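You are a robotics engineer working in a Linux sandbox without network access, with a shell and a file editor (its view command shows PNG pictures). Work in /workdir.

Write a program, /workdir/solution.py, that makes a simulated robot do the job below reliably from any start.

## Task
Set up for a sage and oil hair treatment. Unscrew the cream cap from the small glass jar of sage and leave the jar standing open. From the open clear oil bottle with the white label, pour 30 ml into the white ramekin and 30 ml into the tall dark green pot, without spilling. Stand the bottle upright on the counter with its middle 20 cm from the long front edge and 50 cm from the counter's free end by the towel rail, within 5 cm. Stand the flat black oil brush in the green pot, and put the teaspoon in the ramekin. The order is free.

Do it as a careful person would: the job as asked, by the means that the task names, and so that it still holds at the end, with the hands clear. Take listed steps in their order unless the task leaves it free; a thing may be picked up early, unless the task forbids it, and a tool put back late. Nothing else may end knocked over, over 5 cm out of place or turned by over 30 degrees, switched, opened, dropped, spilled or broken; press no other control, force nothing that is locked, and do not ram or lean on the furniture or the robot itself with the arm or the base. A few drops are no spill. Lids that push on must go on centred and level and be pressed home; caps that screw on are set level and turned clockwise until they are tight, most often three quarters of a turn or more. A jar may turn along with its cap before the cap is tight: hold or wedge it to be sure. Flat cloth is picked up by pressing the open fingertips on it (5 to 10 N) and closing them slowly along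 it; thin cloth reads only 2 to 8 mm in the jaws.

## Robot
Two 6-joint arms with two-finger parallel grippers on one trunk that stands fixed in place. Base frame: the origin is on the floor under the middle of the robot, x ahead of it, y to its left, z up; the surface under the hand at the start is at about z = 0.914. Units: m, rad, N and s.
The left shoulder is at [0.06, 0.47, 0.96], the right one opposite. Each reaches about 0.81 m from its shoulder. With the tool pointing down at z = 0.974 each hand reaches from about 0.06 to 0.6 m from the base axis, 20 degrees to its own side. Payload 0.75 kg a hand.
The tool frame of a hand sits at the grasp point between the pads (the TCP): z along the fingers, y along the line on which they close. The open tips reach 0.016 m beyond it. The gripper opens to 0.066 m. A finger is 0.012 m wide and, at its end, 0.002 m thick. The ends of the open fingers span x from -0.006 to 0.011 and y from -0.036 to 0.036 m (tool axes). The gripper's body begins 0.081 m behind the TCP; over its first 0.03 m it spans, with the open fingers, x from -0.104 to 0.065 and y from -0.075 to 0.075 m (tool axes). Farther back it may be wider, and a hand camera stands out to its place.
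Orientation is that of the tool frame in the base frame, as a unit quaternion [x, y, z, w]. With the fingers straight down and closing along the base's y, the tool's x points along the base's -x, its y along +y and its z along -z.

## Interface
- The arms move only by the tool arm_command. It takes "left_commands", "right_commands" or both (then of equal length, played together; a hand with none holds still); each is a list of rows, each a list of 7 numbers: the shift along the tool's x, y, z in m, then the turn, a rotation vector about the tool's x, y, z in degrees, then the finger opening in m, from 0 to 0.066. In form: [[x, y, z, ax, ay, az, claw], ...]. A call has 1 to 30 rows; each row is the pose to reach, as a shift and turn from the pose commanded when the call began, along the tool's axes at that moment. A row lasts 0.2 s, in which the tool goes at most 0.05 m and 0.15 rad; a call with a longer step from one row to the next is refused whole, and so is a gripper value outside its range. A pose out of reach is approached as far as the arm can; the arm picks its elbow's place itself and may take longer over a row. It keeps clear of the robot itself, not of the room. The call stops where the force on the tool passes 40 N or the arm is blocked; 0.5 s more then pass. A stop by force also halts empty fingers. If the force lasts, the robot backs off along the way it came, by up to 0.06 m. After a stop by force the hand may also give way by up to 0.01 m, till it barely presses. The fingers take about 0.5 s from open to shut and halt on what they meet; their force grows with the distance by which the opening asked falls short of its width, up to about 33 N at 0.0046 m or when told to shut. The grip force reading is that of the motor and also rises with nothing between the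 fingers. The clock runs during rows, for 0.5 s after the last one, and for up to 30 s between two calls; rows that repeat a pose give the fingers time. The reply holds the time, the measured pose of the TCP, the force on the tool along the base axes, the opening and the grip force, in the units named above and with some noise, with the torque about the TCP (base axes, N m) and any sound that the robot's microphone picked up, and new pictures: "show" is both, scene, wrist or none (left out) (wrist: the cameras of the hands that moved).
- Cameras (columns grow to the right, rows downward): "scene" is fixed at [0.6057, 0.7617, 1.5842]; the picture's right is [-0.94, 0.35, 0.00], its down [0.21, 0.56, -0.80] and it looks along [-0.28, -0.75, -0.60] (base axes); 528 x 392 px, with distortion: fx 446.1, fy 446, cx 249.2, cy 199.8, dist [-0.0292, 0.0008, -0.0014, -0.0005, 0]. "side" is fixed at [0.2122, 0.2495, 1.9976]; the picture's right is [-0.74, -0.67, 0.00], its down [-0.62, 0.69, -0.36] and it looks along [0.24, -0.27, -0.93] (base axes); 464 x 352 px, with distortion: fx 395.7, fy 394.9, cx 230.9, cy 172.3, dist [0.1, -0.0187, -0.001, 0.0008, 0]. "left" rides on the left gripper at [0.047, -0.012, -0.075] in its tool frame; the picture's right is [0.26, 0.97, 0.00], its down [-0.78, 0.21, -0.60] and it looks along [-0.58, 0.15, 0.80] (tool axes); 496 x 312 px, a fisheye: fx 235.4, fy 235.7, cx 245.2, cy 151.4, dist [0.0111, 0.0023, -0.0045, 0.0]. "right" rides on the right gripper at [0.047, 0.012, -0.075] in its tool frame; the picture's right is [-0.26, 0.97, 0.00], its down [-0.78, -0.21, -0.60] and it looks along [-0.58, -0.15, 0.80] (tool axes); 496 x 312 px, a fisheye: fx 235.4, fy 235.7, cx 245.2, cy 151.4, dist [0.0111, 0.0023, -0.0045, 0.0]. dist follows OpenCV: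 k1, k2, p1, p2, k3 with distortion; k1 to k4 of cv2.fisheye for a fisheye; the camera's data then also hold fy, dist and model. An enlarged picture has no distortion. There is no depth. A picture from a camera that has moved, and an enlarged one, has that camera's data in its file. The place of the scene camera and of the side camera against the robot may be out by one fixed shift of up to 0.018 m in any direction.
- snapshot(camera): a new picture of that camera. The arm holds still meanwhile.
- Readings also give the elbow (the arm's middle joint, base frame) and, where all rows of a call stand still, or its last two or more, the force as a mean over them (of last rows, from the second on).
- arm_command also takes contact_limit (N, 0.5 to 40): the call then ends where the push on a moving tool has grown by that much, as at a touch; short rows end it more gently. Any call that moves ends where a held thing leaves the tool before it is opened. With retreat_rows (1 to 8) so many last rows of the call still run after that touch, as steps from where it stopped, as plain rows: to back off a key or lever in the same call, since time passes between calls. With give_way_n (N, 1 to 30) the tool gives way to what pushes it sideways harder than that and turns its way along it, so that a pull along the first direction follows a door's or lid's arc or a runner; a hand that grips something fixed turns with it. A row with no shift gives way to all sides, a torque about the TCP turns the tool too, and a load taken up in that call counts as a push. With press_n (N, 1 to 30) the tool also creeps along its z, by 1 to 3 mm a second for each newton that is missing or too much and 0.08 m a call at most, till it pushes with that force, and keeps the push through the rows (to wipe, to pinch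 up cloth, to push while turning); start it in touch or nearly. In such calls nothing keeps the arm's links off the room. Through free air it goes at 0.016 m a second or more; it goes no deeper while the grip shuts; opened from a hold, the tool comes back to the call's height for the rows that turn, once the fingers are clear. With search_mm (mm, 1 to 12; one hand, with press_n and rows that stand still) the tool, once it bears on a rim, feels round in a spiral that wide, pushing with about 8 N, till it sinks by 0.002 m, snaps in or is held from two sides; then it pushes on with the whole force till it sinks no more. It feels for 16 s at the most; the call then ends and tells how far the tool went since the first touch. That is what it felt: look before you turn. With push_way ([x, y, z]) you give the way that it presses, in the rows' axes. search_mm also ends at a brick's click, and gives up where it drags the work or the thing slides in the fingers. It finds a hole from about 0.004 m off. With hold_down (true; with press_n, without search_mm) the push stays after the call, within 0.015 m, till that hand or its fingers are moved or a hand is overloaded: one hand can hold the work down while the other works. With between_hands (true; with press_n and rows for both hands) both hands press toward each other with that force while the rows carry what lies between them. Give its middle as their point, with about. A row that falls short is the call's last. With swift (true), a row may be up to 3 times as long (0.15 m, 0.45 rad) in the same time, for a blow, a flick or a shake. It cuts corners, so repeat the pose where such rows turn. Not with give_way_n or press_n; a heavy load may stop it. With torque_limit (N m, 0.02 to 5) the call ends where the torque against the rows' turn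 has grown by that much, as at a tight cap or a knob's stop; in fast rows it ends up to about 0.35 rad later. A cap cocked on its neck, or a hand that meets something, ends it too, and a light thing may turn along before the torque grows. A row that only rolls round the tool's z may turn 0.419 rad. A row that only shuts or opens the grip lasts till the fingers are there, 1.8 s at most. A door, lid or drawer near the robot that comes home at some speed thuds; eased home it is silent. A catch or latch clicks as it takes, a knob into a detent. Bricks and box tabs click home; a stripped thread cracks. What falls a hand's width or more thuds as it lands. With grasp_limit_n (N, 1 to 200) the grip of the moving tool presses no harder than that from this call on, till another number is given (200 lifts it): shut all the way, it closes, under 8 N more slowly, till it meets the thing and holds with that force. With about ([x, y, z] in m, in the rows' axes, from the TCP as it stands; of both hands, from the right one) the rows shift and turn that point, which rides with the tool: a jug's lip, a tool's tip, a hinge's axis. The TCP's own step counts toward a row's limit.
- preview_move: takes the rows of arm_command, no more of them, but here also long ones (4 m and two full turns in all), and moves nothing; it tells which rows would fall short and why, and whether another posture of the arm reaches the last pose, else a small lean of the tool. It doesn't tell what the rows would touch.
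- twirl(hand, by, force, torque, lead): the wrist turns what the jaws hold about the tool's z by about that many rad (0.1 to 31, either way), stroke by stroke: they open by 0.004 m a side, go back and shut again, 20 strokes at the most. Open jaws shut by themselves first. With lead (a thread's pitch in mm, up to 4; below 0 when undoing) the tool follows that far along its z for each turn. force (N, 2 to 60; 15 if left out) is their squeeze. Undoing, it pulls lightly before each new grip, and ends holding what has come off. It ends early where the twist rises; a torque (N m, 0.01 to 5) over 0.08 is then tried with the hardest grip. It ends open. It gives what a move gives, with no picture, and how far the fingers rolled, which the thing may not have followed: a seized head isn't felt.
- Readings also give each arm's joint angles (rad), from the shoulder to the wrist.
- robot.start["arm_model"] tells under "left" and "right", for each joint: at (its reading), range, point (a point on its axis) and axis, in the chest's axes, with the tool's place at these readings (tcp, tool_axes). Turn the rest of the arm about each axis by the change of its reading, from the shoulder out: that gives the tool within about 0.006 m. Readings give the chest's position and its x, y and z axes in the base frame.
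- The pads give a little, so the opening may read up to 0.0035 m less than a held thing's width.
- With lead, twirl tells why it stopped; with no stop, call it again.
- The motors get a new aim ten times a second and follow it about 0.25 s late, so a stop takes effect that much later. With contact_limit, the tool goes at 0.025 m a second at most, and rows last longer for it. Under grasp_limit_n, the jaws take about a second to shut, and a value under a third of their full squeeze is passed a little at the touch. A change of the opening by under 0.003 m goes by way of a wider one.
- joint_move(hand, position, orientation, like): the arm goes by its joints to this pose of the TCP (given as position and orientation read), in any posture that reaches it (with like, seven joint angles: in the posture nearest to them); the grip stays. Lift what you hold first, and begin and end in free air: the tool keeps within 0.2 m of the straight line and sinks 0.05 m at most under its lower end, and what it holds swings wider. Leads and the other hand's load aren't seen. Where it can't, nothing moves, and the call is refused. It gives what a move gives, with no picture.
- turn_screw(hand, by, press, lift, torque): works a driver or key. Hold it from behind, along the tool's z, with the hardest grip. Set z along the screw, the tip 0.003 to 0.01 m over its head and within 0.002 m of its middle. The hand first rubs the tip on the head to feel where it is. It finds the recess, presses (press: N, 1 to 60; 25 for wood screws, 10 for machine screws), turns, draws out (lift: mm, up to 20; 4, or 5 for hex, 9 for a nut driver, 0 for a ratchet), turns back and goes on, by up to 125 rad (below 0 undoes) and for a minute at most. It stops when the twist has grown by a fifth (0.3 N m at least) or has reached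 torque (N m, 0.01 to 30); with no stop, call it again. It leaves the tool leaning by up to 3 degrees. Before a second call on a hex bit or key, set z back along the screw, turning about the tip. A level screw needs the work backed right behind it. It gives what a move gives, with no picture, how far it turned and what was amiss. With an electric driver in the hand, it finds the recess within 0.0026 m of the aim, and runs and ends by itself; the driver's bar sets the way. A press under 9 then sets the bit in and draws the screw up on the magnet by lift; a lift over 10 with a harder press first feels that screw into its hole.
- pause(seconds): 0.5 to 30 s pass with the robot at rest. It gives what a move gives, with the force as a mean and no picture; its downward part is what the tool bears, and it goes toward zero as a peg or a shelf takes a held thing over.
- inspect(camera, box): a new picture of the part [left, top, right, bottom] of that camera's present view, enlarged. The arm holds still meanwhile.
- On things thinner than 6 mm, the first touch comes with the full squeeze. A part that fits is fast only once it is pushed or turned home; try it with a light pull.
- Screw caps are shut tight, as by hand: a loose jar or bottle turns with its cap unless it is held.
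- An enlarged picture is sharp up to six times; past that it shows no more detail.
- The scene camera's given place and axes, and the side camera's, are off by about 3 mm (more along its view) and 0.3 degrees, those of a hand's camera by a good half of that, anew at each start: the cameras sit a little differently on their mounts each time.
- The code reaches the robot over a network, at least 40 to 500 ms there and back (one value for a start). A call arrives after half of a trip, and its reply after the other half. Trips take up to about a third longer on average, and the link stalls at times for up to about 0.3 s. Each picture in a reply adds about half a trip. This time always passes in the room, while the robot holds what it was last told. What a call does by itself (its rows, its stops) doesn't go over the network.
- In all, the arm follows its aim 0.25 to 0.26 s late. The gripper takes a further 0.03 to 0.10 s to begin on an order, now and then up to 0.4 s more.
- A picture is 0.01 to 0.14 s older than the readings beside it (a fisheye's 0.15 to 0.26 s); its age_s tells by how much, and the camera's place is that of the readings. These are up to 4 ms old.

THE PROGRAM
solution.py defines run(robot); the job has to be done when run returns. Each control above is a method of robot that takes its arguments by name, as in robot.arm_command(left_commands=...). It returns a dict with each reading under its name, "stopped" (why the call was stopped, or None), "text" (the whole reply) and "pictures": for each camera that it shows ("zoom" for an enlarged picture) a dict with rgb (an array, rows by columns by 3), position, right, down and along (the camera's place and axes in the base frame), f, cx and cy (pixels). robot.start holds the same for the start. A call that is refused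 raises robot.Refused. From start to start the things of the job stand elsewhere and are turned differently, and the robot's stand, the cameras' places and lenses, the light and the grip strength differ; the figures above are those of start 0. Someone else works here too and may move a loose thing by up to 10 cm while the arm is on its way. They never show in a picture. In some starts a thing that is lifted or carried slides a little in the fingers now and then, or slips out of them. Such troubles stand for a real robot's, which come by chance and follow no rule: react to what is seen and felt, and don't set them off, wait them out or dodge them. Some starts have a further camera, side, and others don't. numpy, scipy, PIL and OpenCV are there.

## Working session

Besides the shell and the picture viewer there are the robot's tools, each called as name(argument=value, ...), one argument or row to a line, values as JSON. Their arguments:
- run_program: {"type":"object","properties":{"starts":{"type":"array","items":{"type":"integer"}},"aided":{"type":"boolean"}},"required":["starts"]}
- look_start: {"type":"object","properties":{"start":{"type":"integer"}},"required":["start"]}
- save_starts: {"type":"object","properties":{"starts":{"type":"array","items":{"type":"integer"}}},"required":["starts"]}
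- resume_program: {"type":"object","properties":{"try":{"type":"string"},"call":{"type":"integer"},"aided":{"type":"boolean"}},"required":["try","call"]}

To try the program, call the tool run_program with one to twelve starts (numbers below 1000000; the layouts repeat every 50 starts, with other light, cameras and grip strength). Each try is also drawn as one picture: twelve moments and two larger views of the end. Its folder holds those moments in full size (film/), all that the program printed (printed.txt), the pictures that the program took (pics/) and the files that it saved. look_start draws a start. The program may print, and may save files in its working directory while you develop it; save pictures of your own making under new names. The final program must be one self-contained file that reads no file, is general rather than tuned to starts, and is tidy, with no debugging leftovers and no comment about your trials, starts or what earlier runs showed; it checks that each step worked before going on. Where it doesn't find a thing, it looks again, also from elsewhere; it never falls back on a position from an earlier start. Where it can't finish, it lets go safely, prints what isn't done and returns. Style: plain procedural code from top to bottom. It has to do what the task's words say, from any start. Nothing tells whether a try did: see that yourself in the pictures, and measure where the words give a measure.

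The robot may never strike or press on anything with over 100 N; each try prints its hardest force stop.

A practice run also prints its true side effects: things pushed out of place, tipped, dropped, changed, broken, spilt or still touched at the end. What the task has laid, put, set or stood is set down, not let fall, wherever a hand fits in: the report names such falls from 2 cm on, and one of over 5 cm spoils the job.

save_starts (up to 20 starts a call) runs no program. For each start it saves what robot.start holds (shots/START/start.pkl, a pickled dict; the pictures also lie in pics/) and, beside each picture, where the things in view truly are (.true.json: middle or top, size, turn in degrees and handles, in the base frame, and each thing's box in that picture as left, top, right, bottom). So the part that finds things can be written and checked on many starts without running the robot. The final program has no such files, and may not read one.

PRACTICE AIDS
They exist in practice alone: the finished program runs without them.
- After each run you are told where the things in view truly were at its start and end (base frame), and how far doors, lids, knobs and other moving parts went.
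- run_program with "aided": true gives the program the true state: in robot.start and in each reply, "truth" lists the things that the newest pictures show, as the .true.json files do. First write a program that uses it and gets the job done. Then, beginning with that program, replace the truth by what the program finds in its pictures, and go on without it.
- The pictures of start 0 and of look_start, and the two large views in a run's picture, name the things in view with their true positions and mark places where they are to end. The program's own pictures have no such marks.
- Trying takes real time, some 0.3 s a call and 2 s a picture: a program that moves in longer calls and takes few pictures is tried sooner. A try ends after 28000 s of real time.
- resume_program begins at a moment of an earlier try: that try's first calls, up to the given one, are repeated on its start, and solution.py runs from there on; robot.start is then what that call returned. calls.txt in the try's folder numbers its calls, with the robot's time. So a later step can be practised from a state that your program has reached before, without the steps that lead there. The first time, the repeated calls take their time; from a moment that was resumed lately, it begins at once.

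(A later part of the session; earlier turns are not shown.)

```bash
cd /workdir && cat src/a_geom.py src/b_move.py
```

```text
"""Sets up a sage and oil hair treatment with two arms."""
from types import SimpleNamespace

import cv2
import numpy as np
from scipy.optimize import least_squares
from scipy.sparse.csgraph import dijkstra
from scipy.spatial.transform import Rotation

S = SimpleNamespace()
HANDS = ("right", "left")
OTHER = {"right": "left", "left": "right"}
COUNTER = 0.914
OPEN = 0.066
UP = np.array([0.0, 0.0, 1.0])


class GiveUp(Exception):
    """A step cannot be finished."""


# ---------------------------------------------------------------- geometry

def spin(axis, angle):
    """Poses that turn by the given angles about the x (0), y (1) or z (2) axis."""
    angle = np.asarray(angle, float)
    out = np.zeros(angle.shape + (4, 4))
    i, j = (axis + 1) % 3, (axis + 2) % 3
    out[..., axis, axis] = out[..., 3, 3] = 1
    out[..., i, i] = out[..., j, j] = np.cos(angle)
    out[..., j, i] = np.sin(angle)
    out[..., i, j] = -np.sin(angle)
    return out


def shift(x, y=None, z=None):
    vector = np.asarray(x, float) if y is None else np.stack(np.broadcast_arrays(x, y, z), -1)
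    out = np.zeros(vector.shape[:-1] + (4, 4)) + np.eye(4)
    out[..., :3, 3] = vector
    return out


def twist(vector):
    """The pose with this shift (first three numbers) and rotation vector (last three)."""
    out = shift(vector[:3])
    out[:3, :3] = Rotation.from_rotvec(vector[3:]).as_matrix()
    return out


def untwist(pose):
    return np.r_[pose[:3, 3], Rotation.from_matrix(pose[:3, :3]).as_rotvec()]


def apply(pose, points):
    return np.asarray(points) @ np.swapaxes(pose[..., :3, :3], -1, -2) + pose[..., None, :3, 3]


def combos(*values):
    return [v.ravel() for v in np.meshgrid(*values, indexing="ij")]


def wrap(angle):
    return (angle + np.pi) % (2 * np.pi) - np.pi


inv = np.linalg.inv
norm = np.linalg.norm
rad = np.radians
LEVEL_TOOL = spin(1, np.pi / 2)


def aim(yaw, pitch, roll=0.0):
    """Tool orientation: heading, pitch below the horizon and roll about the fingers."""
    return spin(2, yaw) @ spin(1, pitch) @ spin(0, roll) @ LEVEL_TOOL


# ---------------------------------------------------------------- arm model

SHOULDER = {"left": np.array([0.06, 0.47, 0.96]), "right": np.array([0.06, -0.47, 0.96])}
JOINT_SIGN = {"left": np.array([-1, 1, 1, -1, 1, -1]), "right": np.ones(6)}
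UPPER_ARM, FOREARM, HAND_LENGTH = (0.0596, 0.0, 0.3), 0.3, 0.1997
LOWEST = np.array([-3.05, -1.81, 0.04, -3.05, -1.83, -3.05])
HIGHEST = np.array([3.05, 1.22, 3.10, 3.05, 2.19, 3.05])
READY = rad([0, -35, 100, 0, 100, 0])


def links(origin, q):
    """Poses of the elbow, the wrist and the tool at the joint angles q."""
    q = np.asarray(q)
    elbow = shift(origin) @ spin(2, q[..., 0]) @ spin(1, q[..., 1]) @ shift(UPPER_ARM)
    wrist = elbow @ spin(1, q[..., 2] - np.pi / 2) @ shift(FOREARM, 0, 0) @ spin(0, q[..., 3])
    tool = wrist @ spin(1, q[..., 4]) @ spin(0, q[..., 5]) @ shift(HAND_LENGTH, 0, 0) @ LEVEL_TOOL
    return elbow, wrist, tool


def solve_links(origin, pose):
    """Both wrist postures (first axis) that give the tool poses; NaN where out of reach."""
    w = pose[..., :3, 3] - HAND_LENGTH * pose[..., :3, 2] - origin
    a, b, d = norm(UPPER_ARM), FOREARM, norm(w, axis=-1)
    with np.errstate(invalid="ignore"):
        rise = np.arctan2(w[..., 2], norm(w[..., :2], axis=-1)) + np.arccos((a * a + d * d - b * b) / (2 * a * d))
        dip = np.pi - np.arccos((a * a + b * b - d * d) / (2 * a * b)) - rise
    q1 = np.arctan2(w[..., 1], w[..., 0])
    q2 = np.pi / 2 - rise - np.arctan2(UPPER_ARM[0], UPPER_ARM[2])
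    rest = spin(1, -dip) @ spin(2, -q1) @ pose @ LEVEL_TOOL.T
    bend = np.arccos(np.clip(rest[..., 0, 0], -1, 1))
    return np.stack([np.stack([q1, q2, dip - q2 + np.pi / 2, np.arctan2(s * rest[..., 1, 0], -s * rest[..., 2, 0]),
                               s * bend, np.arctan2(s * rest[..., 0, 1], s * rest[..., 0, 2])], -1) for s in (1, -1)])


def joints(hand):
    return np.array(S.reply[hand + "_joint angles"])[[0, 1, 3, 4, 5, 6]] * JOINT_SIGN[hand]


def read_pose(hand):
    pose = shift(S.reply[hand + "_position"])
    pose[:3, :3] = Rotation.from_quat(S.reply[hand + "_orientation"]).as_matrix()
    return pose


def true_links(hand, q):
    """Where the links truly are at the readings q, by the calibration."""
    error = S.error[hand]
    return links(SHOULDER[hand] + error[6:], q + error[:6])


def tool_pose(hand, q=None):
    return true_links(hand, joints(hand) if q is None else q)[2]


def postures(hand, pose):
    """The readings, for both wrist postures, at which the tool truly has these poses."""
    error = S.error[hand]
    return solve_links(SHOULDER[hand] + error[6:], pose) - error[:6]


def nearest(options, like):
    return options[np.nan_to_num(np.abs(options - like).sum(-1), nan=99).argmin()]


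def within_limits(q, margin=rad(5)):
    return ((q > LOWEST + margin) & (q < HIGHEST - margin)).all(-1) & (q[..., 2] > rad(20) + margin)


def strain(q):
    """How awkward postures are: stretched, close to a joint's end or with a straight wrist."""
    near_end = np.maximum(0, 1 - np.minimum(q - LOWEST, HIGHEST - q) / rad(25))
    stretched = np.maximum(0, (rad(50) - q[..., 2]) / rad(20))
    straight = np.maximum(0, 1 - np.abs(q[..., 4]) / rad(22))
    cost = (near_end ** 2).sum(-1) + stretched ** 2 + 2 * straight ** 2 + 0.2 * np.maximum(0, np.abs(q[..., 3]) - 1.6)
    return np.where(within_limits(q), cost, np.inf)


# ---------------------------------------------------------------- room to move

BODY_BALLS = np.array([(x, y, -0.088, 0.019) for x in (-0.007, 0.007) for y in np.linspace(-0.062, 0.062, 6)]
                      + [(0.052, y, -0.082, 0.014) for y in (-0.012, 0.012)]
                      + [(x, y, z, 0.017) for x, z in ((-0.098, -0.11), (-0.075, -0.123)) for y in (-0.009, 0.009)]
                      + [(0.005, 0, -0.11, 0.028), (-0.025, 0, -0.115, 0.026), (-0.05, 0, -0.125, 0.018),
                         (0, 0, -0.16, 0.038), (0, 0, -0.2, 0.038)])
FOREARM_BALLS = np.array([(-d, 0, 0.005, 0.042) for d in (0.05, 0.1, 0.16, 0.23, 0.3)])


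def finger_balls(gap):
    """Balls (x, y, z, radius in the tool frame) that cover the fingers."""
    stations = ((0.014, 0.002, 0.0, 0.002), (0.002, 0.005, 0.001, 0.004), (-0.012, 0.008, 0.002, 0.007),
                (-0.03, 0.013, 0.003, 0.011), (-0.05, 0.019, 0.005, 0.013), (-0.068, 0.009, 0.005, 0.013))
    return np.array([(0.001 + x, side * (gap / 2 + inner + radius), z, radius) for side in (-1, 1)
                     for z, half_width, inner, radius in stations for x in (-half_width, half_width)])


def arm_balls(hand, q, gap, load=None):
    """Centres and radii of the balls that cover the forearm, the hand and its load (name, pose in the tool)."""
    _, wrist, tool = true_links(hand, q)
    balls = np.vstack([BODY_BALLS, finger_balls(gap)] + ([placed_balls(*load)] if load else []))
    centres = np.concatenate([apply(wrist, FOREARM_BALLS[:, :3]), apply(tool, balls[:, :3])], -2)
    return centres, np.r_[FOREARM_BALLS[:, 3], balls[:, 3]]


def room_clearance(centres, radii, touch=(), first_toucher=0):
    """The least distance of the balls from the counter, the things on it and the clutter at its back.

    The balls from `first_toucher` on may touch what is named in `touch`.
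    """
    x, y, z = np.moveaxis(centres - COUNTER * UP, -1, 0)
    excused = 1.0 * (np.arange(len(radii)) >= first_toucher)
    free = np.minimum(np.minimum(S.edge + 0.43 - x, np.maximum(S.edge + 0.31 - x, z - 0.04)), z + 0.04)
    free = np.minimum(free, np.maximum(z, np.maximum(S.edge - x, y - S.end)) + excused * ("counter" in touch))
    for name in S.place:
        for px, py, radius, top in posts(name):
            side, over = np.hypot(x - px, y - py) - radius, z - top
            distance = np.hypot(np.maximum(side, 0), np.maximum(over, 0)) + np.minimum(np.maximum(side, over), 0)
            free = np.minimum(free, distance + excused * (name in touch))
    return (free - radii).min(-1)


def clearance(hand, q, gap, load=None, touch=()):
    """The room round the arm at the readings q. Its fingers and its load may touch what is named in `touch`."""
    centres, radii = arm_balls(hand, q, gap, load)
    free = room_clearance(centres, radii, touch, len(FOREARM_BALLS) + len(BODY_BALLS))
    if "other arm" not in touch:
        others, other_radii = arm_balls(OTHER[hand], joints(OTHER[hand]), OPEN)
        for other, radius in zip(others[::3], other_radii[::3]):
            free = np.minimum(free, (norm(centres - other, axis=-1) - radii).min(-1) - radius - 0.015)
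    return free


def rate_postures(hand, poses, gap, load=None, touch=()):
    """The cost of each option, which is a run of tool poses, in both wrist postures, and the readings for them."""
    q = postures(hand, poses)
    cost = strain(q).max(-1) + 4 * np.maximum(0, np.abs(np.diff(q, axis=-2)).max((-1, -2), initial=0) - 0.6)
    cost += 0.05 * np.abs(q[..., 0, :] - joints(hand)).sum(-1)
    usable = cost < 10
    room = clearance(hand, q[usable], gap, load, touch).min(-1)
    cost[usable] += np.where(room > 0.002, (np.maximum(0, 0.025 - room) / 0.01) ** 2, np.inf)
    cost[~usable] = np.inf
    return cost, q


def cheaper(cost, q):
    return cost.min(0), np.where((cost[0] <= cost[1])[:, None, None], q[0], q[1])


def rate(*arguments):
    return cheaper(*rate_postures(*arguments))


def between(qa, qb, step=0.04):
    """Postures from qa to qb. While the wrist passes through straight, the other joints rest."""
    corners = [qa, qb]
    if qa[4] * qb[4] < 0:
        middle = qa + (qb - qa) * qa[4] / (qa[4] - qb[4])
        corners[1:1] = [middle + np.eye(6)[4] * np.clip(q[4], -0.25, 0.25) for q in (qa, qb)]
    return np.vstack([np.linspace(a, b, int(np.abs(b - a) @ [1, 1, 1, 0.5, 0.5, 0.3] / step) + 2)
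                      for a, b in zip(corners, corners[1:])])


def find_route(hand, start, goal, gap, load=None, margin=0.025):
    """Joint waypoints from start to goal that keep clear of the room and keep a round load nearly upright."""
    upright = load[1][:3, 2] if load and load[0] in ROUND else None
    ends = np.array([start, goal])
    end_poses = tool_pose(hand, ends)
    end_room = clearance(hand, ends, gap, load)

    def fits(q):
        poses = tool_pose(hand, q)
        away = norm(poses[:, None, :3, 3] - end_poses[:, :3, 3], axis=-1)
        need = np.minimum(margin, (end_room - 0.003 + 0.15 * away).min(-1))
        good = (clearance(hand, q, gap, load) > need) & (q[:, 2] > min(rad(32), ends[:, 2].min()) - 0.01)
        if upright is not None:
            good &= poses[:, 2, :3] @ upright > min(np.cos(rad(30)), (end_poses[:, 2, :3] @ upright).min() - 0.05)
        return good

    if fits(between(start, goal)).all():
        return [goal]
    random = np.random.default_rng(0)
    for count, spread in ((150, 0.04), (300, 0.07), (600, 0.1)):
        mix = np.clip(random.uniform(-0.3, 1.3, (count, 1)), 0, 1)
        poses = tool_pose(hand, start + (mix if upright is None else mix.round()) * (goal - start))
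        places = end_poses[0, :3, 3] + mix * (end_poses[1, :3, 3] - end_poses[0, :3, 3])
        places += random.normal(0, spread, (count, 3)) * [1, 1, 0] + random.uniform(0, 3 * spread, (count, 1)) * UP
        poses = spin(2, random.normal(0, 8 * spread, count)) @ poses @ spin(1, random.normal(0, 0.15, count))
        poses[:, :3, 3] = places
        nodes = postures(hand, poses).reshape(-1, 6)
        nodes = nodes[within_limits(nodes) & (np.abs(nodes[:, 4]) > 0.25)]
        nodes = np.vstack([ends, nodes[fits(nodes)]])
        cost = norm((nodes[:, None] - nodes) * [1, 1, 1, 0.4, 0.5, 0.25], axis=-1) + 0.08
        checked = set()
        for _ in range(3 * count):
            lengths, before = dijkstra(cost, indices=0, return_predecessors=True)
            if np.isinf(lengths[1]):
                break
            route = [1]
            while route[0]:
                route.insert(0, before[route[0]])
            for a, b in zip(route, route[1:]):
                if (a, b) not in checked and not fits(between(nodes[a], nodes[b])).all():
                    cost[a, b] = cost[b, a] = np.inf
                    break
                checked.add((a, b))
            else:
                return list(nodes[route[1:]])
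    return None


def straight(hand, q, pose, step=0.006):
    """Joint waypoints that take the tool from the readings q along a straight line to the pose."""
    first = tool_pose(hand, q)
    change = untwist(inv(first) @ pose)
    count = int(max(norm(change[:3]) / step, norm(change[3:]) / (8 * step))) + 1
    path = []
    for k in range(1, count + 1):
        q = nearest(postures(hand, first @ twist(change * k / count)), q)
        if not within_limits(q, 0):
            raise GiveUp("a straight move is out of reach")
        path.append(q)
    return path


# ---------------------------------------------------------------- moving

DEAD_BAND = rad([0.1, 0.8, 0.45, 0.05, 0.15, 0.1])


def call(control, **arguments):
    reply = getattr(S.robot, control)(**arguments)
    if "left_position" in reply:
        S.reply = reply
    return reply


def sag(q):
    """How far the joints rest from their command under the arm's own weight."""
    elbow, wrist, _ = links(np.zeros(3), q)
    reach = norm(elbow[:2, 3]) * np.sign(q[1] + 0.2) + 0.9 * norm(wrist[:2, 3])
    return rad([0, 1.9 * reach, 0.1, 0, 0.4 * np.cos(q[1] + q[2] + q[4] - np.pi / 2), 0])


def restart_command(hand):
    """The robot has made the measured pose its commanded one."""
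    S.command[hand] = joints(hand)
    S.pull[hand] = np.clip(sag(joints(hand)) / DEAD_BAND, -1, 1)


def send(hand, commands, claw, **options):
    """Sends joint commands as tool rows. Tells whether they all ran as asked."""
    S.claw[hand] = claw
    poses = [links(SHOULDER[hand], S.command[hand])[2]]
    rows = []
    for command in commands:
        last = rows[-1] if rows else S.command[hand]
        change = untwist(inv(poses[-1]) @ links(SHOULDER[hand], command)[2])
        for part in np.linspace(last, command, int(max(norm(change[:3]) / 0.042, norm(change[3:]) / 0.125)) + 2)[1:]:
            rows.append(part)
            poses.append(links(SHOULDER[hand], part)[2])
    for first in range(0, len(rows), 30):
        steps = [untwist(inv(poses[first]) @ pose) for pose in poses[first + 1:first + 31]]
        for last, step in zip(steps, steps[1:]):
            if last[3:] @ step[3:] < -1:
                step[3:] *= 1 - 2 * np.pi / norm(step[3:])
        table = [[*map(float, step[:3]), *map(float, np.degrees(step[3:])), float(claw)] for step in steps]
        reply = call("arm_command", **{hand + "_commands": table}, **options)
        if reply["stopped"] or "out of reach" in reply["text"]:
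            restart_command(hand)
            return False
        S.command[hand] = rows[first + len(steps) - 1]
    return True


def follow(hand, path, claw=None, **options):
    """Leads the joints through the readings in path, making up for their sag and friction."""
    here = joints(hand)
    lead = S.command[hand] - here + sag(here) - S.pull[hand] * DEAD_BAND
    commands = []
    for q in [here] * (len(path) > 1) + list(path):
        step = (path[0] if q is here else q) - here
        S.pull[hand] = np.where(np.abs(step) > rad(0.03), np.sign(step), S.pull[hand])
        commands.append(q + lead - sag(q) + S.pull[hand] * DEAD_BAND)
        here = q
    return send(hand, commands, S.claw[hand] if claw is None else claw, **options)


def settle(hand, goal, tolerance=0.0012, rounds=6):
    """Corrects the joints until the tool is where the readings `goal` put it."""
    for _ in range(rounds):
        here = joints(hand)
        miss = untwist(inv(tool_pose(hand, goal)) @ tool_pose(hand))
        if norm(miss[:3]) < tolerance and norm(miss[3:]) < 6 * tolerance:
            return True
        wanted = np.where(np.abs(goal - here) > tolerance * np.array([1, 1, 1.3, 2.5, 2.5, 2.5]), goal, here)
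        follow(hand, [wanted])
        stuck = (wanted != here) & (np.abs(joints(hand) - here) < 0.3 * np.abs(wanted - here))
        S.pull[hand] = S.pull[hand] * np.where(stuck, 0.7, 1)
    return norm(untwist(inv(tool_pose(hand, goal)) @ tool_pose(hand))[:3]) < 4 * tolerance


def paced(hand, start, route, speed):
    """The route as one posture per row, at about this tool speed and eased at its ends."""
    fine = np.vstack([between(a, b, 0.01) for a, b in zip([start] + route, route)])
    poses = tool_pose(hand, fine)
    turns = norm(np.diff(poses[:, :3, :3], axis=0), axis=(1, 2)) / np.sqrt(2)
    effort = np.maximum.reduce([norm(np.diff(poses[:, :3, 3], axis=0), axis=1), 0.3 * turns,
                                0.2 * np.abs(np.diff(fine, axis=0)).max(1)])
    along = np.r_[0, np.cumsum(effort + 1e-9)]
    count = int(along[-1] / (0.2 * speed)) + 3
    pace = np.minimum(np.minimum(np.arange(1, count + 1), np.arange(count, 0, -1)), 3)
    marks = along[-1] * np.cumsum(pace) / pace.sum()
    return list(np.stack([np.interp(marks, along, column) for column in fine.T], -1))


def travel(hand, goal, claw=None, tolerance=0.004):
    """Takes the arm through free space to the readings `goal`."""
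    gap = S.reply[hand + "_finger_gap"] if claw is None else claw
    load = S.held.get(hand)
    for attempt in range(4):
        route = find_route(hand, joints(hand), goal, gap, load)
        if route is None:
            raise GiveUp(f"the {hand} arm finds no free way")
        done = follow(hand, paced(hand, joints(hand), route, (0.13 if load else 0.18) / (1 + attempt)), claw)
        check_grip(hand)
        if done:
            settle(hand, goal, tolerance)
            if np.abs(joints(hand) - goal).max() < rad(6):
                return
    raise GiveUp(f"the {hand} arm is held up")


def glide(hand, pose, step=0.008, tolerance=0.0015, rounds=6):
    """Moves the tool in a straight line to the pose."""
    for _ in range(3):
        path = straight(hand, joints(hand), pose, step)
        done = follow(hand, path)
        check_grip(hand)
        if done:
            return settle(hand, path[-1], tolerance, rounds)
    return False


def touch_down(hand, pose):
    """Lowers the tool from just above the pose in small steps, until something bears it."""
    glide(hand, shift(0, 0, 0.01) @ pose, step=0.004, rounds=3)
    stalls = 0
    for _ in range(12):
        before = tool_pose(hand)
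        follow(hand, straight(hand, joints(hand), shift(0, 0, -0.003) @ before))
        height = tool_pose(hand)[2, 3]
        stalls = stalls + 1 if before[2, 3] - height < 0.001 else 0
        if stalls > 2 or (stalls and S.reply[hand + "_contact_force"][2] > 11) or height < pose[2, 3] - 0.012:
            return


def roll_to(hand, angle, speed=35):
    """Turns the last joint alone to this reading, at so many degrees a second."""
    for _ in range(3):
        here = joints(hand)
        steps = np.linspace(0, angle - here[5], int(abs(angle - here[5]) / rad(speed) / 0.2) + 2)[1:]
        done = follow(hand, list(here + np.outer(steps, np.eye(6)[5])))
        check_grip(hand)
        if done:
            return


def fingers(hand, claw):
    for _ in range(3):
        if send(hand, [S.command[hand]] * 2, claw):
            break
    return S.reply[hand + "_finger_gap"]


def check_grip(hand):
    if hand in S.held and S.reply[hand + "_finger_gap"] < 0.35 * WIDTH[S.held[hand][0]]:
        name, grip = S.held.pop(hand)
        S.lost[name] = tool_pose(hand) @ grip
        raise GiveUp(f"the {name} slipped out of the fingers")
```

```bash
cd /workdir && cat src/c_see.py src/e_oil.py
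```

```text
# ---------------------------------------------------------------- cameras and the map of the counter

MAP_CORNER, MAP_SIZE, MAP_STEP = np.array([0.15, -0.8]), (720, 1360), 0.001


def camera_pose(picture):
    pose = shift(picture["position"])
    axes = np.stack([picture["right"], picture["down"], picture["along"]], 1)
    pose[:3, :3] = Rotation.from_matrix(axes).as_matrix()
    return pose


def project(picture, points):
    """Pixels of points in the picture, which holds its camera's true pose under "pose"."""
    local = (np.asarray(points) - picture["pose"][:3, 3]) @ picture["pose"][:3, :3]
    x, y, z = local[..., 0], local[..., 1], local[..., 2]
    k = picture.get("dist")
    if picture.get("model") == "fisheye":
        off_axis = np.hypot(x, y) + 1e-12
        angle = np.minimum(np.arctan2(off_axis, z), 1.6)
        scale = angle * np.polyval([k[3], k[2], k[1], k[0], 1], angle ** 2) / off_axis
        x, y = x * scale, y * scale
    else:
        x, y = x / np.maximum(z, 1e-3), y / np.maximum(z, 1e-3)
        if k is not None:
            r2 = np.minimum(x * x + y * y, 1.5)
            gain = 1 + r2 * (k[0] + r2 * (k[1] + r2 * k[4]))
            x, y = (x * gain + 2 * k[2] * x * y + k[3] * (r2 + 2 * x * x),
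                    y * gain + 2 * k[3] * x * y + k[2] * (r2 + 2 * y * y))
    return np.stack([picture["cx"] + picture["f"] * x, picture["cy"] + picture.get("fy", picture["f"]) * y], -1)


def sample(picture, image, points):
    """The image's values at a two-dimensional array of points, and which of the points are in the picture."""
    pixels = project(picture, points).astype(np.float32)
    height, width = image.shape[:2]
    seen = (pixels[..., 0] > 1) & (pixels[..., 0] < width - 2) & (pixels[..., 1] > 1) & (pixels[..., 1] < height - 2)
    return cv2.remap(image, pixels, None, cv2.INTER_LINEAR), seen


def pixel_size(picture, points):
    """The length on a level surface that one pixel covers at these points."""
    ray = points - picture["pose"][:3, 3]
    return (ray ** 2).sum(-1) / picture["f"] / np.maximum(-ray[..., 2], 1e-3)


def blur(image, sigma):
    return cv2.GaussianBlur(image, (0, 0), sigma)


def shrink(mask, size):
    return cv2.erode(mask.astype(np.uint8), np.ones((size, size))) > 0


def bare_wood(picture):
    return shrink((picture["colours"][..., SOLID] < 0.5) & (open_view(picture, None) > 0.5), 5)


def grain(values, mask):
    """The fine pattern of the values inside the mask, with even contrast."""
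    mask = mask.astype(np.float32)

    def mean(image, sigma):
        return blur(image * mask, sigma) / (blur(mask, sigma) + 1e-4)

    detail = (mean(values, 1.2) - mean(values, 4.8)) * mask
    return detail / np.sqrt(mean(detail ** 2, 9.6) + 0.03 ** 2)


def map_grid(cell):
    x, y = [MAP_CORNER[i] + MAP_STEP * (np.arange(MAP_SIZE[i] // cell) * cell + (cell - 1) / 2) for i in (0, 1)]
    return np.stack([*np.meshgrid(x, y, indexing="ij"), np.full((len(x), len(y)), COUNTER)], -1)


def build_map(pictures):
    """A view of the counter from straight above; its wood grain is what the hand cameras find their place by."""
    grid = map_grid(1)
    total, weight = np.zeros(MAP_SIZE, np.float32), np.zeros(MAP_SIZE, np.float32)
    for picture in pictures:
        image, seen = sample(picture, np.dstack([np.log(picture["rgb"][..., 1] + np.float32(10)), bare_wood(picture)]), grid)
        values, seen = image[..., 0], seen & (image[..., 1] > 0.9)
        shared = seen & (weight > 0)
        if shared.sum() > 2000:
            values = values + np.median(total[shared] / weight[shared] - values[shared])
        inside = np.minimum(cv2.distanceTransform(seen.astype(np.uint8), cv2.DIST_L2, 3) / 20, 1)
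        trust = (inside * (MAP_STEP / pixel_size(picture, grid)) ** 4).astype(np.float32)
        total += values * trust
        weight += trust
    wood = (weight > 0) & (grid[..., 0] > S.edge + 0.008) & (grid[..., 1] < S.end - 0.005)
    S.map = {}
    for cell in (4, 2, 1):
        values, mask = [cv2.resize(image, None, fx=1 / cell, fy=1 / cell, interpolation=cv2.INTER_AREA)
                        for image in (total / (weight + 1e-12), wood.astype(np.float32))]
        S.map[cell] = (grain(values, mask > 0.9), mask > 0.9, map_grid(cell))


def register(picture, search=False):
    """Moves the picture's pose until its wood grain lies on the map's. Gives the match and its area in square cm."""
    source = np.dstack([np.log(picture["rgb"][..., 1] + np.float32(10)), bare_wood(picture)])
    height = picture["pose"][2, 3] - COUNTER
    sources = {cell: blur(source, max(0.3, 0.3 * cell * MAP_STEP * picture["f"] / height)) for cell in S.map}

    def view(pose, cell, window):
        posed, grid = dict(picture, pose=pose), S.map[cell][2][window]
        image, seen = sample(posed, sources[cell], grid)
        mask = seen & (image[..., 1] > 0.9) & (pixel_size(posed, grid) < 0.0025 + 0.0012 * cell)
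        return grain(np.ascontiguousarray(image[..., 0]), mask), mask, grid

    pose = picture["pose"]
    rows, columns = np.nonzero(view(pose, 4, np.s_[:, :])[1])
    if len(rows) < 200:
        return 0.0, 0.0
    top, left = max(rows.min() - 5, 0), max(columns.min() - 5, 0)
    bottom, right = min(rows.max() + 6, MAP_SIZE[0] // 4), min(columns.max() + 6, MAP_SIZE[1] // 4)
    windows = {cell: np.s_[top * 4 // cell:bottom * 4 // cell, left * 4 // cell:right * 4 // cell] for cell in S.map}
    reach = 14 if search else 5
    around = np.pad(S.map[4][0], reach)[top:bottom + 2 * reach, left:right + 2 * reach]
    trials = []
    for turn in zip(*combos(*[rad([-7, -3.5, 0, 3.5, 7] if search else [0])] * 3)):
        trial = shift(pose[:3, 3]) @ twist(np.r_[0, 0, 0, turn]) @ shift(-pose[:3, 3]) @ pose
        pattern = view(trial, 4, windows[4])[0]
        score = cv2.matchTemplate(around, pattern, cv2.TM_CCORR) / (norm(pattern) + 1e-6)
        best = np.array(np.unravel_index(score.argmax(), score.shape))
        trials.append((score.max(), shift(*(best - reach) * 4 * MAP_STEP, 0) @ trial))
    pose = max(trials, key=lambda trial: trial[0])[1]
    for cell, rounds in ((4, 15), (2, 6), (1, 3)):
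        wanted, known = S.map[cell][0][windows[cell]], S.map[cell][1][windows[cell]]
        for _ in range(rounds):
            pattern, mask, grid = view(pose, cell, windows[cell])
            mask = shrink(mask & known, 3)
            if mask.sum() < 100:
                return 0.0, 0.0
            slope = np.stack(np.gradient((pattern + wanted) / 2, cell * MAP_STEP), -1)[mask]
            ray = grid[mask] - pose[:3, 3]
            slope = np.c_[slope, -(slope * ray[:, :2]).sum(1) / ray[:, 2]]
            jacobian = np.c_[slope, np.cross(ray, slope)]
            residual = pattern[mask] - wanted[mask]
            weighted = jacobian.T / (1 + (residual / 0.6) ** 2)
            step = np.linalg.solve(weighted @ jacobian + np.diag([100] * 3 + [10] * 3), weighted @ residual)
            pose = shift(pose[:3, 3]) @ twist(step) @ shift(-pose[:3, 3]) @ pose
            if np.abs(step).max() < 1e-4 * cell:
                break
    picture["pose"] = pose
    return float(np.corrcoef(pattern[mask], wanted[mask])[0, 1]), mask.sum() / 100


def fixed_picture(camera, points=None):
    """A new picture of a fixed camera, enlarged round the points if any are given. None if they are out of view."""
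    if points is None:
        picture = call("snapshot", camera=camera)["pictures"][camera]
    else:
        box = box_round(S.fixed[camera], points)
        if box is None:
            return None
        picture = call("inspect", camera=camera, box=box)["pictures"]["zoom"]
    return prepare(dict(picture, camera=camera, pose=S.fixed[camera]["pose"]))


def box_round(picture, points):
    pixels = project(picture, points).reshape(-1, 2)
    size = np.array(picture["rgb"].shape[1::-1])
    low, high = np.maximum(pixels.min(0) - 2, 0), np.minimum(pixels.max(0) + 2, size)
    return [int(v) for v in (*low, *high)] if (high - low > 12).all() else None


# ---------------------------------------------------------------- calibration of the arms

def sighting_miss(error, hand, q, pose):
    """How far (in about one standard deviation) the arm model with these errors is from a pose seen by the camera."""
    model = links(SHOULDER[hand] + error[6:], q + error[:6])[2]
    turn = Rotation.from_matrix(np.swapaxes(model[..., :3, :3], -1, -2) @ pose[..., :3, :3]).as_rotvec()
    return np.concatenate([(pose[..., :3, 3] - model[..., :3, 3]) / 0.0015, turn / rad(0.4)], -1)


ERROR_SPREAD = np.r_[rad([1.5, 1.0, 1.0, 4.0, 3.0, 3.0]), 0.004, 0.004, 0.004]


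def calibrate(hand):
    """Fits the arm's joint offsets to all its sightings; the newest counts most."""
    q, poses, trust = [np.array(column) for column in zip(*S.sightings[hand])]
    trust = trust * np.r_[np.ones(len(q) - 1), 3.0]
    spread = ERROR_SPREAD * np.r_[np.ones(6), np.full(3, 1 if S.map_placed else 4)]

    def misses(error):
        return np.r_[(sighting_miss(error, hand, q, poses) * trust[:, None]).ravel(), error / spread]

    S.error[hand] = least_squares(misses, S.error[hand], x_scale=spread, loss="soft_l1", f_scale=2).x


def hand_picture(hand):
    """A new picture of a hand's camera. Where it shows enough wood, it also improves the arm's calibration."""
    picture = dict(call("snapshot", camera=hand)["pictures"][hand], camera=hand)
    picture["mount"] = mount = inv(read_pose(hand)) @ camera_pose(picture)
    picture["pose"] = expected = tool_pose(hand) @ mount
    prepare(picture)
    rough = len(S.sightings[hand]) < 4
    for search in (False, True)[not S.sightings[hand]:1 + rough] if expected[2, 2] < -0.2 else ():
        match, area = register(picture, search)
        jump = untwist(inv(expected) @ picture["pose"])
        plausible = rough or (norm(jump[:3]) < 0.015 and norm(jump[3:]) < rad(3))
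        if match > 0.7 and area > 60 and plausible:
            S.sightings[hand].append((joints(hand), picture["pose"] @ inv(mount), min(1.0, np.sqrt(area / 400))))
            calibrate(hand)
            if not rough:
                picture["pose"] = tool_pose(hand) @ mount
            return picture
        picture["pose"] = expected
    return picture


def place_map(pictures):
    """Shifts, turns and scales the map, with the cameras and sightings that go with it, into the robot's frame."""
    middle = np.array([0.5, 0.0, COUNTER])

    def moved(x, pose):
        out = spin(2, x[2]) @ shift(-middle) @ pose
        out[..., :3, 3] = out[..., :3, 3] * (1 + x[3]) + middle + [x[0], x[1], 0]
        return out

    data = {hand: [np.array(column) for column in zip(*S.sightings[hand])] for hand in HANDS}
    spread = np.r_[0.012, 0.012, rad(0.4), 0.012, ERROR_SPREAD, ERROR_SPREAD]

    def misses(x):
        parts = [sighting_miss(error, hand, data[hand][0], moved(x, data[hand][1])) * data[hand][2][:, None]
                 for hand, error in zip(HANDS, x[4:].reshape(2, -1))]
        return np.r_[np.concatenate(parts).ravel(), x / spread]

    x = least_squares(misses, np.zeros(len(spread)), x_scale=spread, loss="soft_l1", f_scale=2).x
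    for hand, error in zip(HANDS, x[4:].reshape(2, -1)):
        S.error[hand] = error
        S.sightings[hand] = [(q, moved(x, pose), trust) for q, pose, trust in S.sightings[hand]]
    for picture in pictures:
        picture["pose"] = moved(x, picture["pose"])
    S.map_placed = True


# ---------------------------------------------------------------- the bottle seen from close by

WINDOW_MIDDLE, WINDOW_HALF = rad(90), rad(65)
BOTTLE_RADIUS, OIL_RADIUS = 0.0242, 0.0228
LOGO_HEIGHT, LOGO_INSIDE, LOGO_OUTSIDE = 0.0679, 0.0068, 0.0093
BOTTLE_FLOOR, LIP_RADIUS = 0.005, 0.009
BOTTLE_INSIDE = np.array([(0.098, OIL_RADIUS), (0.106, 0.0213), (0.114, 0.0173), (0.122, 0.0093), (BOTTLE_TOP, LIP_RADIUS)])
ML_PER_METRE = 1e6 * np.pi * OIL_RADIUS ** 2


def on_wall(angles, heights, radius=BOTTLE_RADIUS):
    return np.stack(np.broadcast_arrays(radius * np.cos(angles), radius * np.sin(angles), heights), -1)


def label_edges(name, eye):
    """The edges of the label, its brown band and its ring (SOLID) and the bottle's fainter sides (PALE), from the eye."""
    def covered(angle):
        return abs(wrap(angle - WINDOW_MIDDLE)) > WINDOW_HALF + 0.05

    facing, half = np.arctan2(eye[1], eye[0]), np.arccos(BOTTLE_RADIUS / norm(eye[:2]))
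    heights = np.linspace(LABEL_FOOT, LABEL_TOP, 31)
    lines = [(on_wall(angle, heights), spin(2, angle)[:3, 1], SOLID)
             for angle in WINDOW_MIDDLE + np.array([-1, 1]) * WINDOW_HALF if abs(wrap(angle - facing)) < half - 0.1]
    for angle in (facing - half, facing + half):
        lines += [(on_wall(angle, part), spin(2, angle)[:3, 0], SOLID if clear and covered(angle) else PALE)
                  for part, clear in ((heights[:5], True), (heights[4:-7], False), (heights[-8:], True))]
    for angle in facing + np.arange(0.1 - half, half - 0.15, 0.05):
        if covered(angle + 0.025):
            lines += [(on_wall(angle + np.array([0, 0.05]), z), UP, SOLID) for z in (LABEL_FOOT, BAND_FOOT, LABEL_TOP)]
    around = np.arange(16)[:, None] * np.pi / 8 + [-0.1, 0.1]
    for radius in (LOGO_INSIDE, LOGO_OUTSIDE):
        angles = WINDOW_MIDDLE + np.pi + radius * np.cos(around) / BOTTLE_RADIUS
        arcs = on_wall(angles, LOGO_HEIGHT + radius * np.sin(around))
        lines += [(arc, np.ones(3), SOLID) for arc in arcs[np.abs(wrap(angles[:, 0] - facing)) < half - 0.3]]
    return edge_points(lines, eye)


def toward_camera(picture, pose):
    """The eye in the bottle's frame, and a frame in the bottle's middle whose x points to it."""
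    eye = apply(inv(pose), [picture["pose"][:3, 3]])[0]
    return eye, shift(0, 0, 0.05) @ spin(2, np.arctan2(eye[1], eye[0]))


def find_shoulder(picture, pose):
    """The pose near this one at which the bottle's shoulder and neck show, darker than what is behind, and how clearly."""
    eye, frame = toward_camera(picture, pose)
    z = np.arange(0.087, BOTTLE_TOP, 0.002)
    radius = np.interp(z, *BOTTLE_INSIDE.T) + 0.001
    slope = np.gradient(radius, z)
    half = np.arccos(np.clip((radius - slope * (z - eye[2])) / norm(eye[:2]), -1, 1))
    sides = [on_wall(np.arctan2(eye[1], eye[0]) + side * half, z, radius) for side in (-1, 1)]
    points, normals, _ = edge_points([(side, side[1:] * [1, 1, 0], PALE) for side in sides], eye)
    moves = np.stack(combos(np.arange(-6, 7) * 0.004, np.arange(-24, 25) * 0.0015, np.arange(-2, 3) * 0.002), -1)
    poses = pose @ frame @ shift(moves) @ inv(frame)
    blue = np.log(picture["even"][..., 2] + 0.05)
    inner, outer = [sample(picture, blue, apply(poses, points + way * 0.0018 * normals))[0] for way in (-1, 1)]
    score = np.clip((outer - inner) / 0.12, -0.2, 1).mean(1) - 2 * np.abs(moves) @ [1, 0.3, 5]
    return poses[score.argmax()], score.max()


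def fit_bottle(picture, pose, spread):
    """The bottle's pose in a picture from its side, and how well its edges fit.

    The spread is for shifts toward the camera, across and up, then for turns about these three ways.
    """
    bare = dict(picture, plain=2 * picture["even"], colours=np.ones_like(picture["colours"]),
                free=np.ones_like(picture["free"]))
    for scale in (1, 0.4):
        frame = toward_camera(picture, pose)[1]
        change, quality, _ = fit("bottle", [(bare, pose)], scale * np.array(spread), frame, label_edges)
        pose = pose @ change
    return pose, quality


def fit_label(picture, pose, expected):
    """Sets the label's edges exactly on the picture's. Gives the pose, the share that fits and how far they were off."""
    spread = np.array([0.003, 0.001, 0.006, rad(0.3), rad(1.5), rad(4)])
    frame, image, first_miss = toward_camera(picture, pose)[1], np.log(picture["even"] + 0.05), None
    for reach in (0.002, 0.0014, 0.001, 0.0008, 0.0008):
        points, normals, kinds = label_edges("bottle", toward_camera(picture, pose)[0])
        points, normals = points[kinds == SOLID], normals[kinds == SOLID]
        offsets = np.linspace(-1, 1, 33) * (reach + 0.0003)
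        across, seen = sample(picture, image, apply(pose, points[:, None] + offsets[:, None] * normals[:, None]))
        slope = norm(np.gradient(across, offsets, axis=1), axis=-1) * np.exp(-(offsets / reach) ** 2) + 1e-3
        found, trust = slope ** 4 @ offsets / (slope ** 4).sum(1), np.tanh(slope.max(1) / 200) * seen.all(1)
        normals = normals @ frame[:3, :3]
        jacobian = np.c_[normals, np.cross(apply(inv(frame), points), normals)]
        drift, step = untwist(inv(expected @ frame) @ pose @ frame), np.zeros(6)
        for _ in range(4):
            weighted = jacobian.T * trust / (1 + (5 * (found - jacobian @ step) / reach) ** 2) / 0.0005 ** 2
            step = np.linalg.solve(weighted @ jacobian + np.diag(spread ** -2), weighted @ found - drift / spread ** 2)
        pose = pose @ frame @ twist(step) @ inv(frame)
        first_miss = first_miss or np.percentile(np.abs(jacobian @ step), 80)
    return pose, (trust * (np.abs(found - jacobian @ step) < 0.0003)).mean(), first_miss


def label_ink(angles, heights):
    """What ink on the label (1) and its absence (-0.3) speak for; 0 where the label leaves a gap."""
    across = np.abs(wrap(angles - WINDOW_MIDDLE - np.pi))
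    ring = np.hypot(across * BOTTLE_RADIUS, heights - LOGO_HEIGHT)
    ink = ((heights > BAND_FOOT) & (heights < LABEL_TOP)) | ((ring > LOGO_INSIDE) & (ring < LOGO_OUTSIDE))
    text = sum((across < rad(half)) & (np.abs(heights - z) < 0.0037) for half, z in ((24, 0.0523), (47, 0.04)))
    return np.where(ink, 1.0, np.where(text, 0.5, -0.3)) * (across < np.pi - WINDOW_HALF) * (heights < LABEL_TOP)


def turn_to_label(picture, pose):
    """The bottle's pose, turned about its axis so that the label's print lies where the picture shows it."""
    eye = toward_camera(picture, pose)[0]
    angles = np.arctan2(eye[1], eye[0]) + rad(np.arange(-64, 65, 2.0))
    heights = np.arange(0.028, 0.0975, 0.001)[:, None]
    green = sample(picture, np.log(picture["even"][..., 1] + 0.03), apply(pose, on_wall(angles, heights)))[0]
    dark = ramp(cv2.morphologyEx(green, cv2.MORPH_BLACKHAT, np.ones((11, 1))), 0.1, 0.6)
    turns = rad(np.arange(0, 360, 2.0))
    ink = label_ink(angles - turns[:, None, None], heights[5:-5])
    score = np.max([(ink * (dark[k:k + ink.shape[1]] - 0.45 * (ink > 0))).sum((1, 2)) for k in range(11)], 0)
    return pose @ spin(2, np.angle(np.exp(1j * turns[score > score.max() - 1]).mean()))


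def window_angle(grip):
    """How far the gap in the label is from facing the hand's camera, for poses of the bottle in the tool frame."""
    return np.abs(wrap(np.arctan2(-grip[..., 2, 1], -grip[..., 2, 0]) - WINDOW_MIDDLE))


def oil_level(picture, pose, low, high):
    """How high, from low to high, the oil stands in the nearly upright bottle. None if it does not show."""
    eye = toward_camera(picture, pose)[0]
    angles = np.arctan2(eye[1], eye[0]) + rad(np.arange(-55, 56, 1.0))
    angles = angles[np.abs(wrap(angles - WINDOW_MIDDLE)) < WINDOW_HALF - rad(5)]
    if len(angles) < 8:
        return None
    levels = np.arange(low - 0.002, high + 0.002, 0.0002)
    points = apply(pose, on_wall(angles, 0.0, OIL_RADIUS))
    rise = (pose[2, 3] + levels[:, None] * pose[2, 2] - points[:, 2]) / pose[2, 2]
    wall = sample(picture, np.log(picture["even"] + 0.05), points + rise[..., None] * pose[:3, 2])[0]
    amber = cv2.blur(wall[..., 0] - wall[..., 1], (3, 7))
    step = np.median(amber[:-10] - amber[10:], axis=1)
    return levels[5 + step.argmax()] if step.max() > 0.03 else None


def read_oil(hand, picture, least, most):
    """Reads how many millilitres are left in the held bottle. What is gone counts for the vessel being filled."""
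    pose = tool_pose(hand) @ S.held[hand][1]
    level = oil_level(picture, pose, *(BOTTLE_FLOOR + np.array([least, most]) / ML_PER_METRE))
    if level is None or fit_label(picture, pose, pose)[1] < 0.65:
        raise GiveUp("the oil's level does not show")
    left = (level - BOTTLE_FLOOR) * ML_PER_METRE
    if S.filling:
        S.poured[S.filling] += S.oil - left
    S.oil, S.filling = left, None


def outflow(tilt, seconds):
    """The millilitres that run out in this time. The flow goes with the square of what stands above the lip."""
    z = np.arange(BOTTLE_FLOOR, BOTTLE_TOP, 0.0005)
    radius, tilt = np.interp(z, *BOTTLE_INSIDE.T), np.asarray(tilt)[..., None]
    fill = np.clip((((BOTTLE_TOP - z) * np.cos(tilt) + 0.0017) / np.sin(tilt) - LIP_RADIUS) / radius, -1, 1)
    kept = 1e6 * 0.0005 * (radius ** 2 * (np.arcsin(fill) + fill * np.sqrt(1 - fill ** 2) + np.pi / 2)).sum(-1)
    excess = np.maximum(S.oil - kept, 0)
    return excess - excess / (1 + 0.0174 * (seconds + 1.25) * excess)


def tilt_for(amount):
    """The tilt, as the arm reads it, at which this many millilitres run out in the usual time."""
    tilts = rad(np.arange(60, 115, 0.1))
    return np.interp(amount, outflow(tilts, 2.0), tilts) - S.tilt_error
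```

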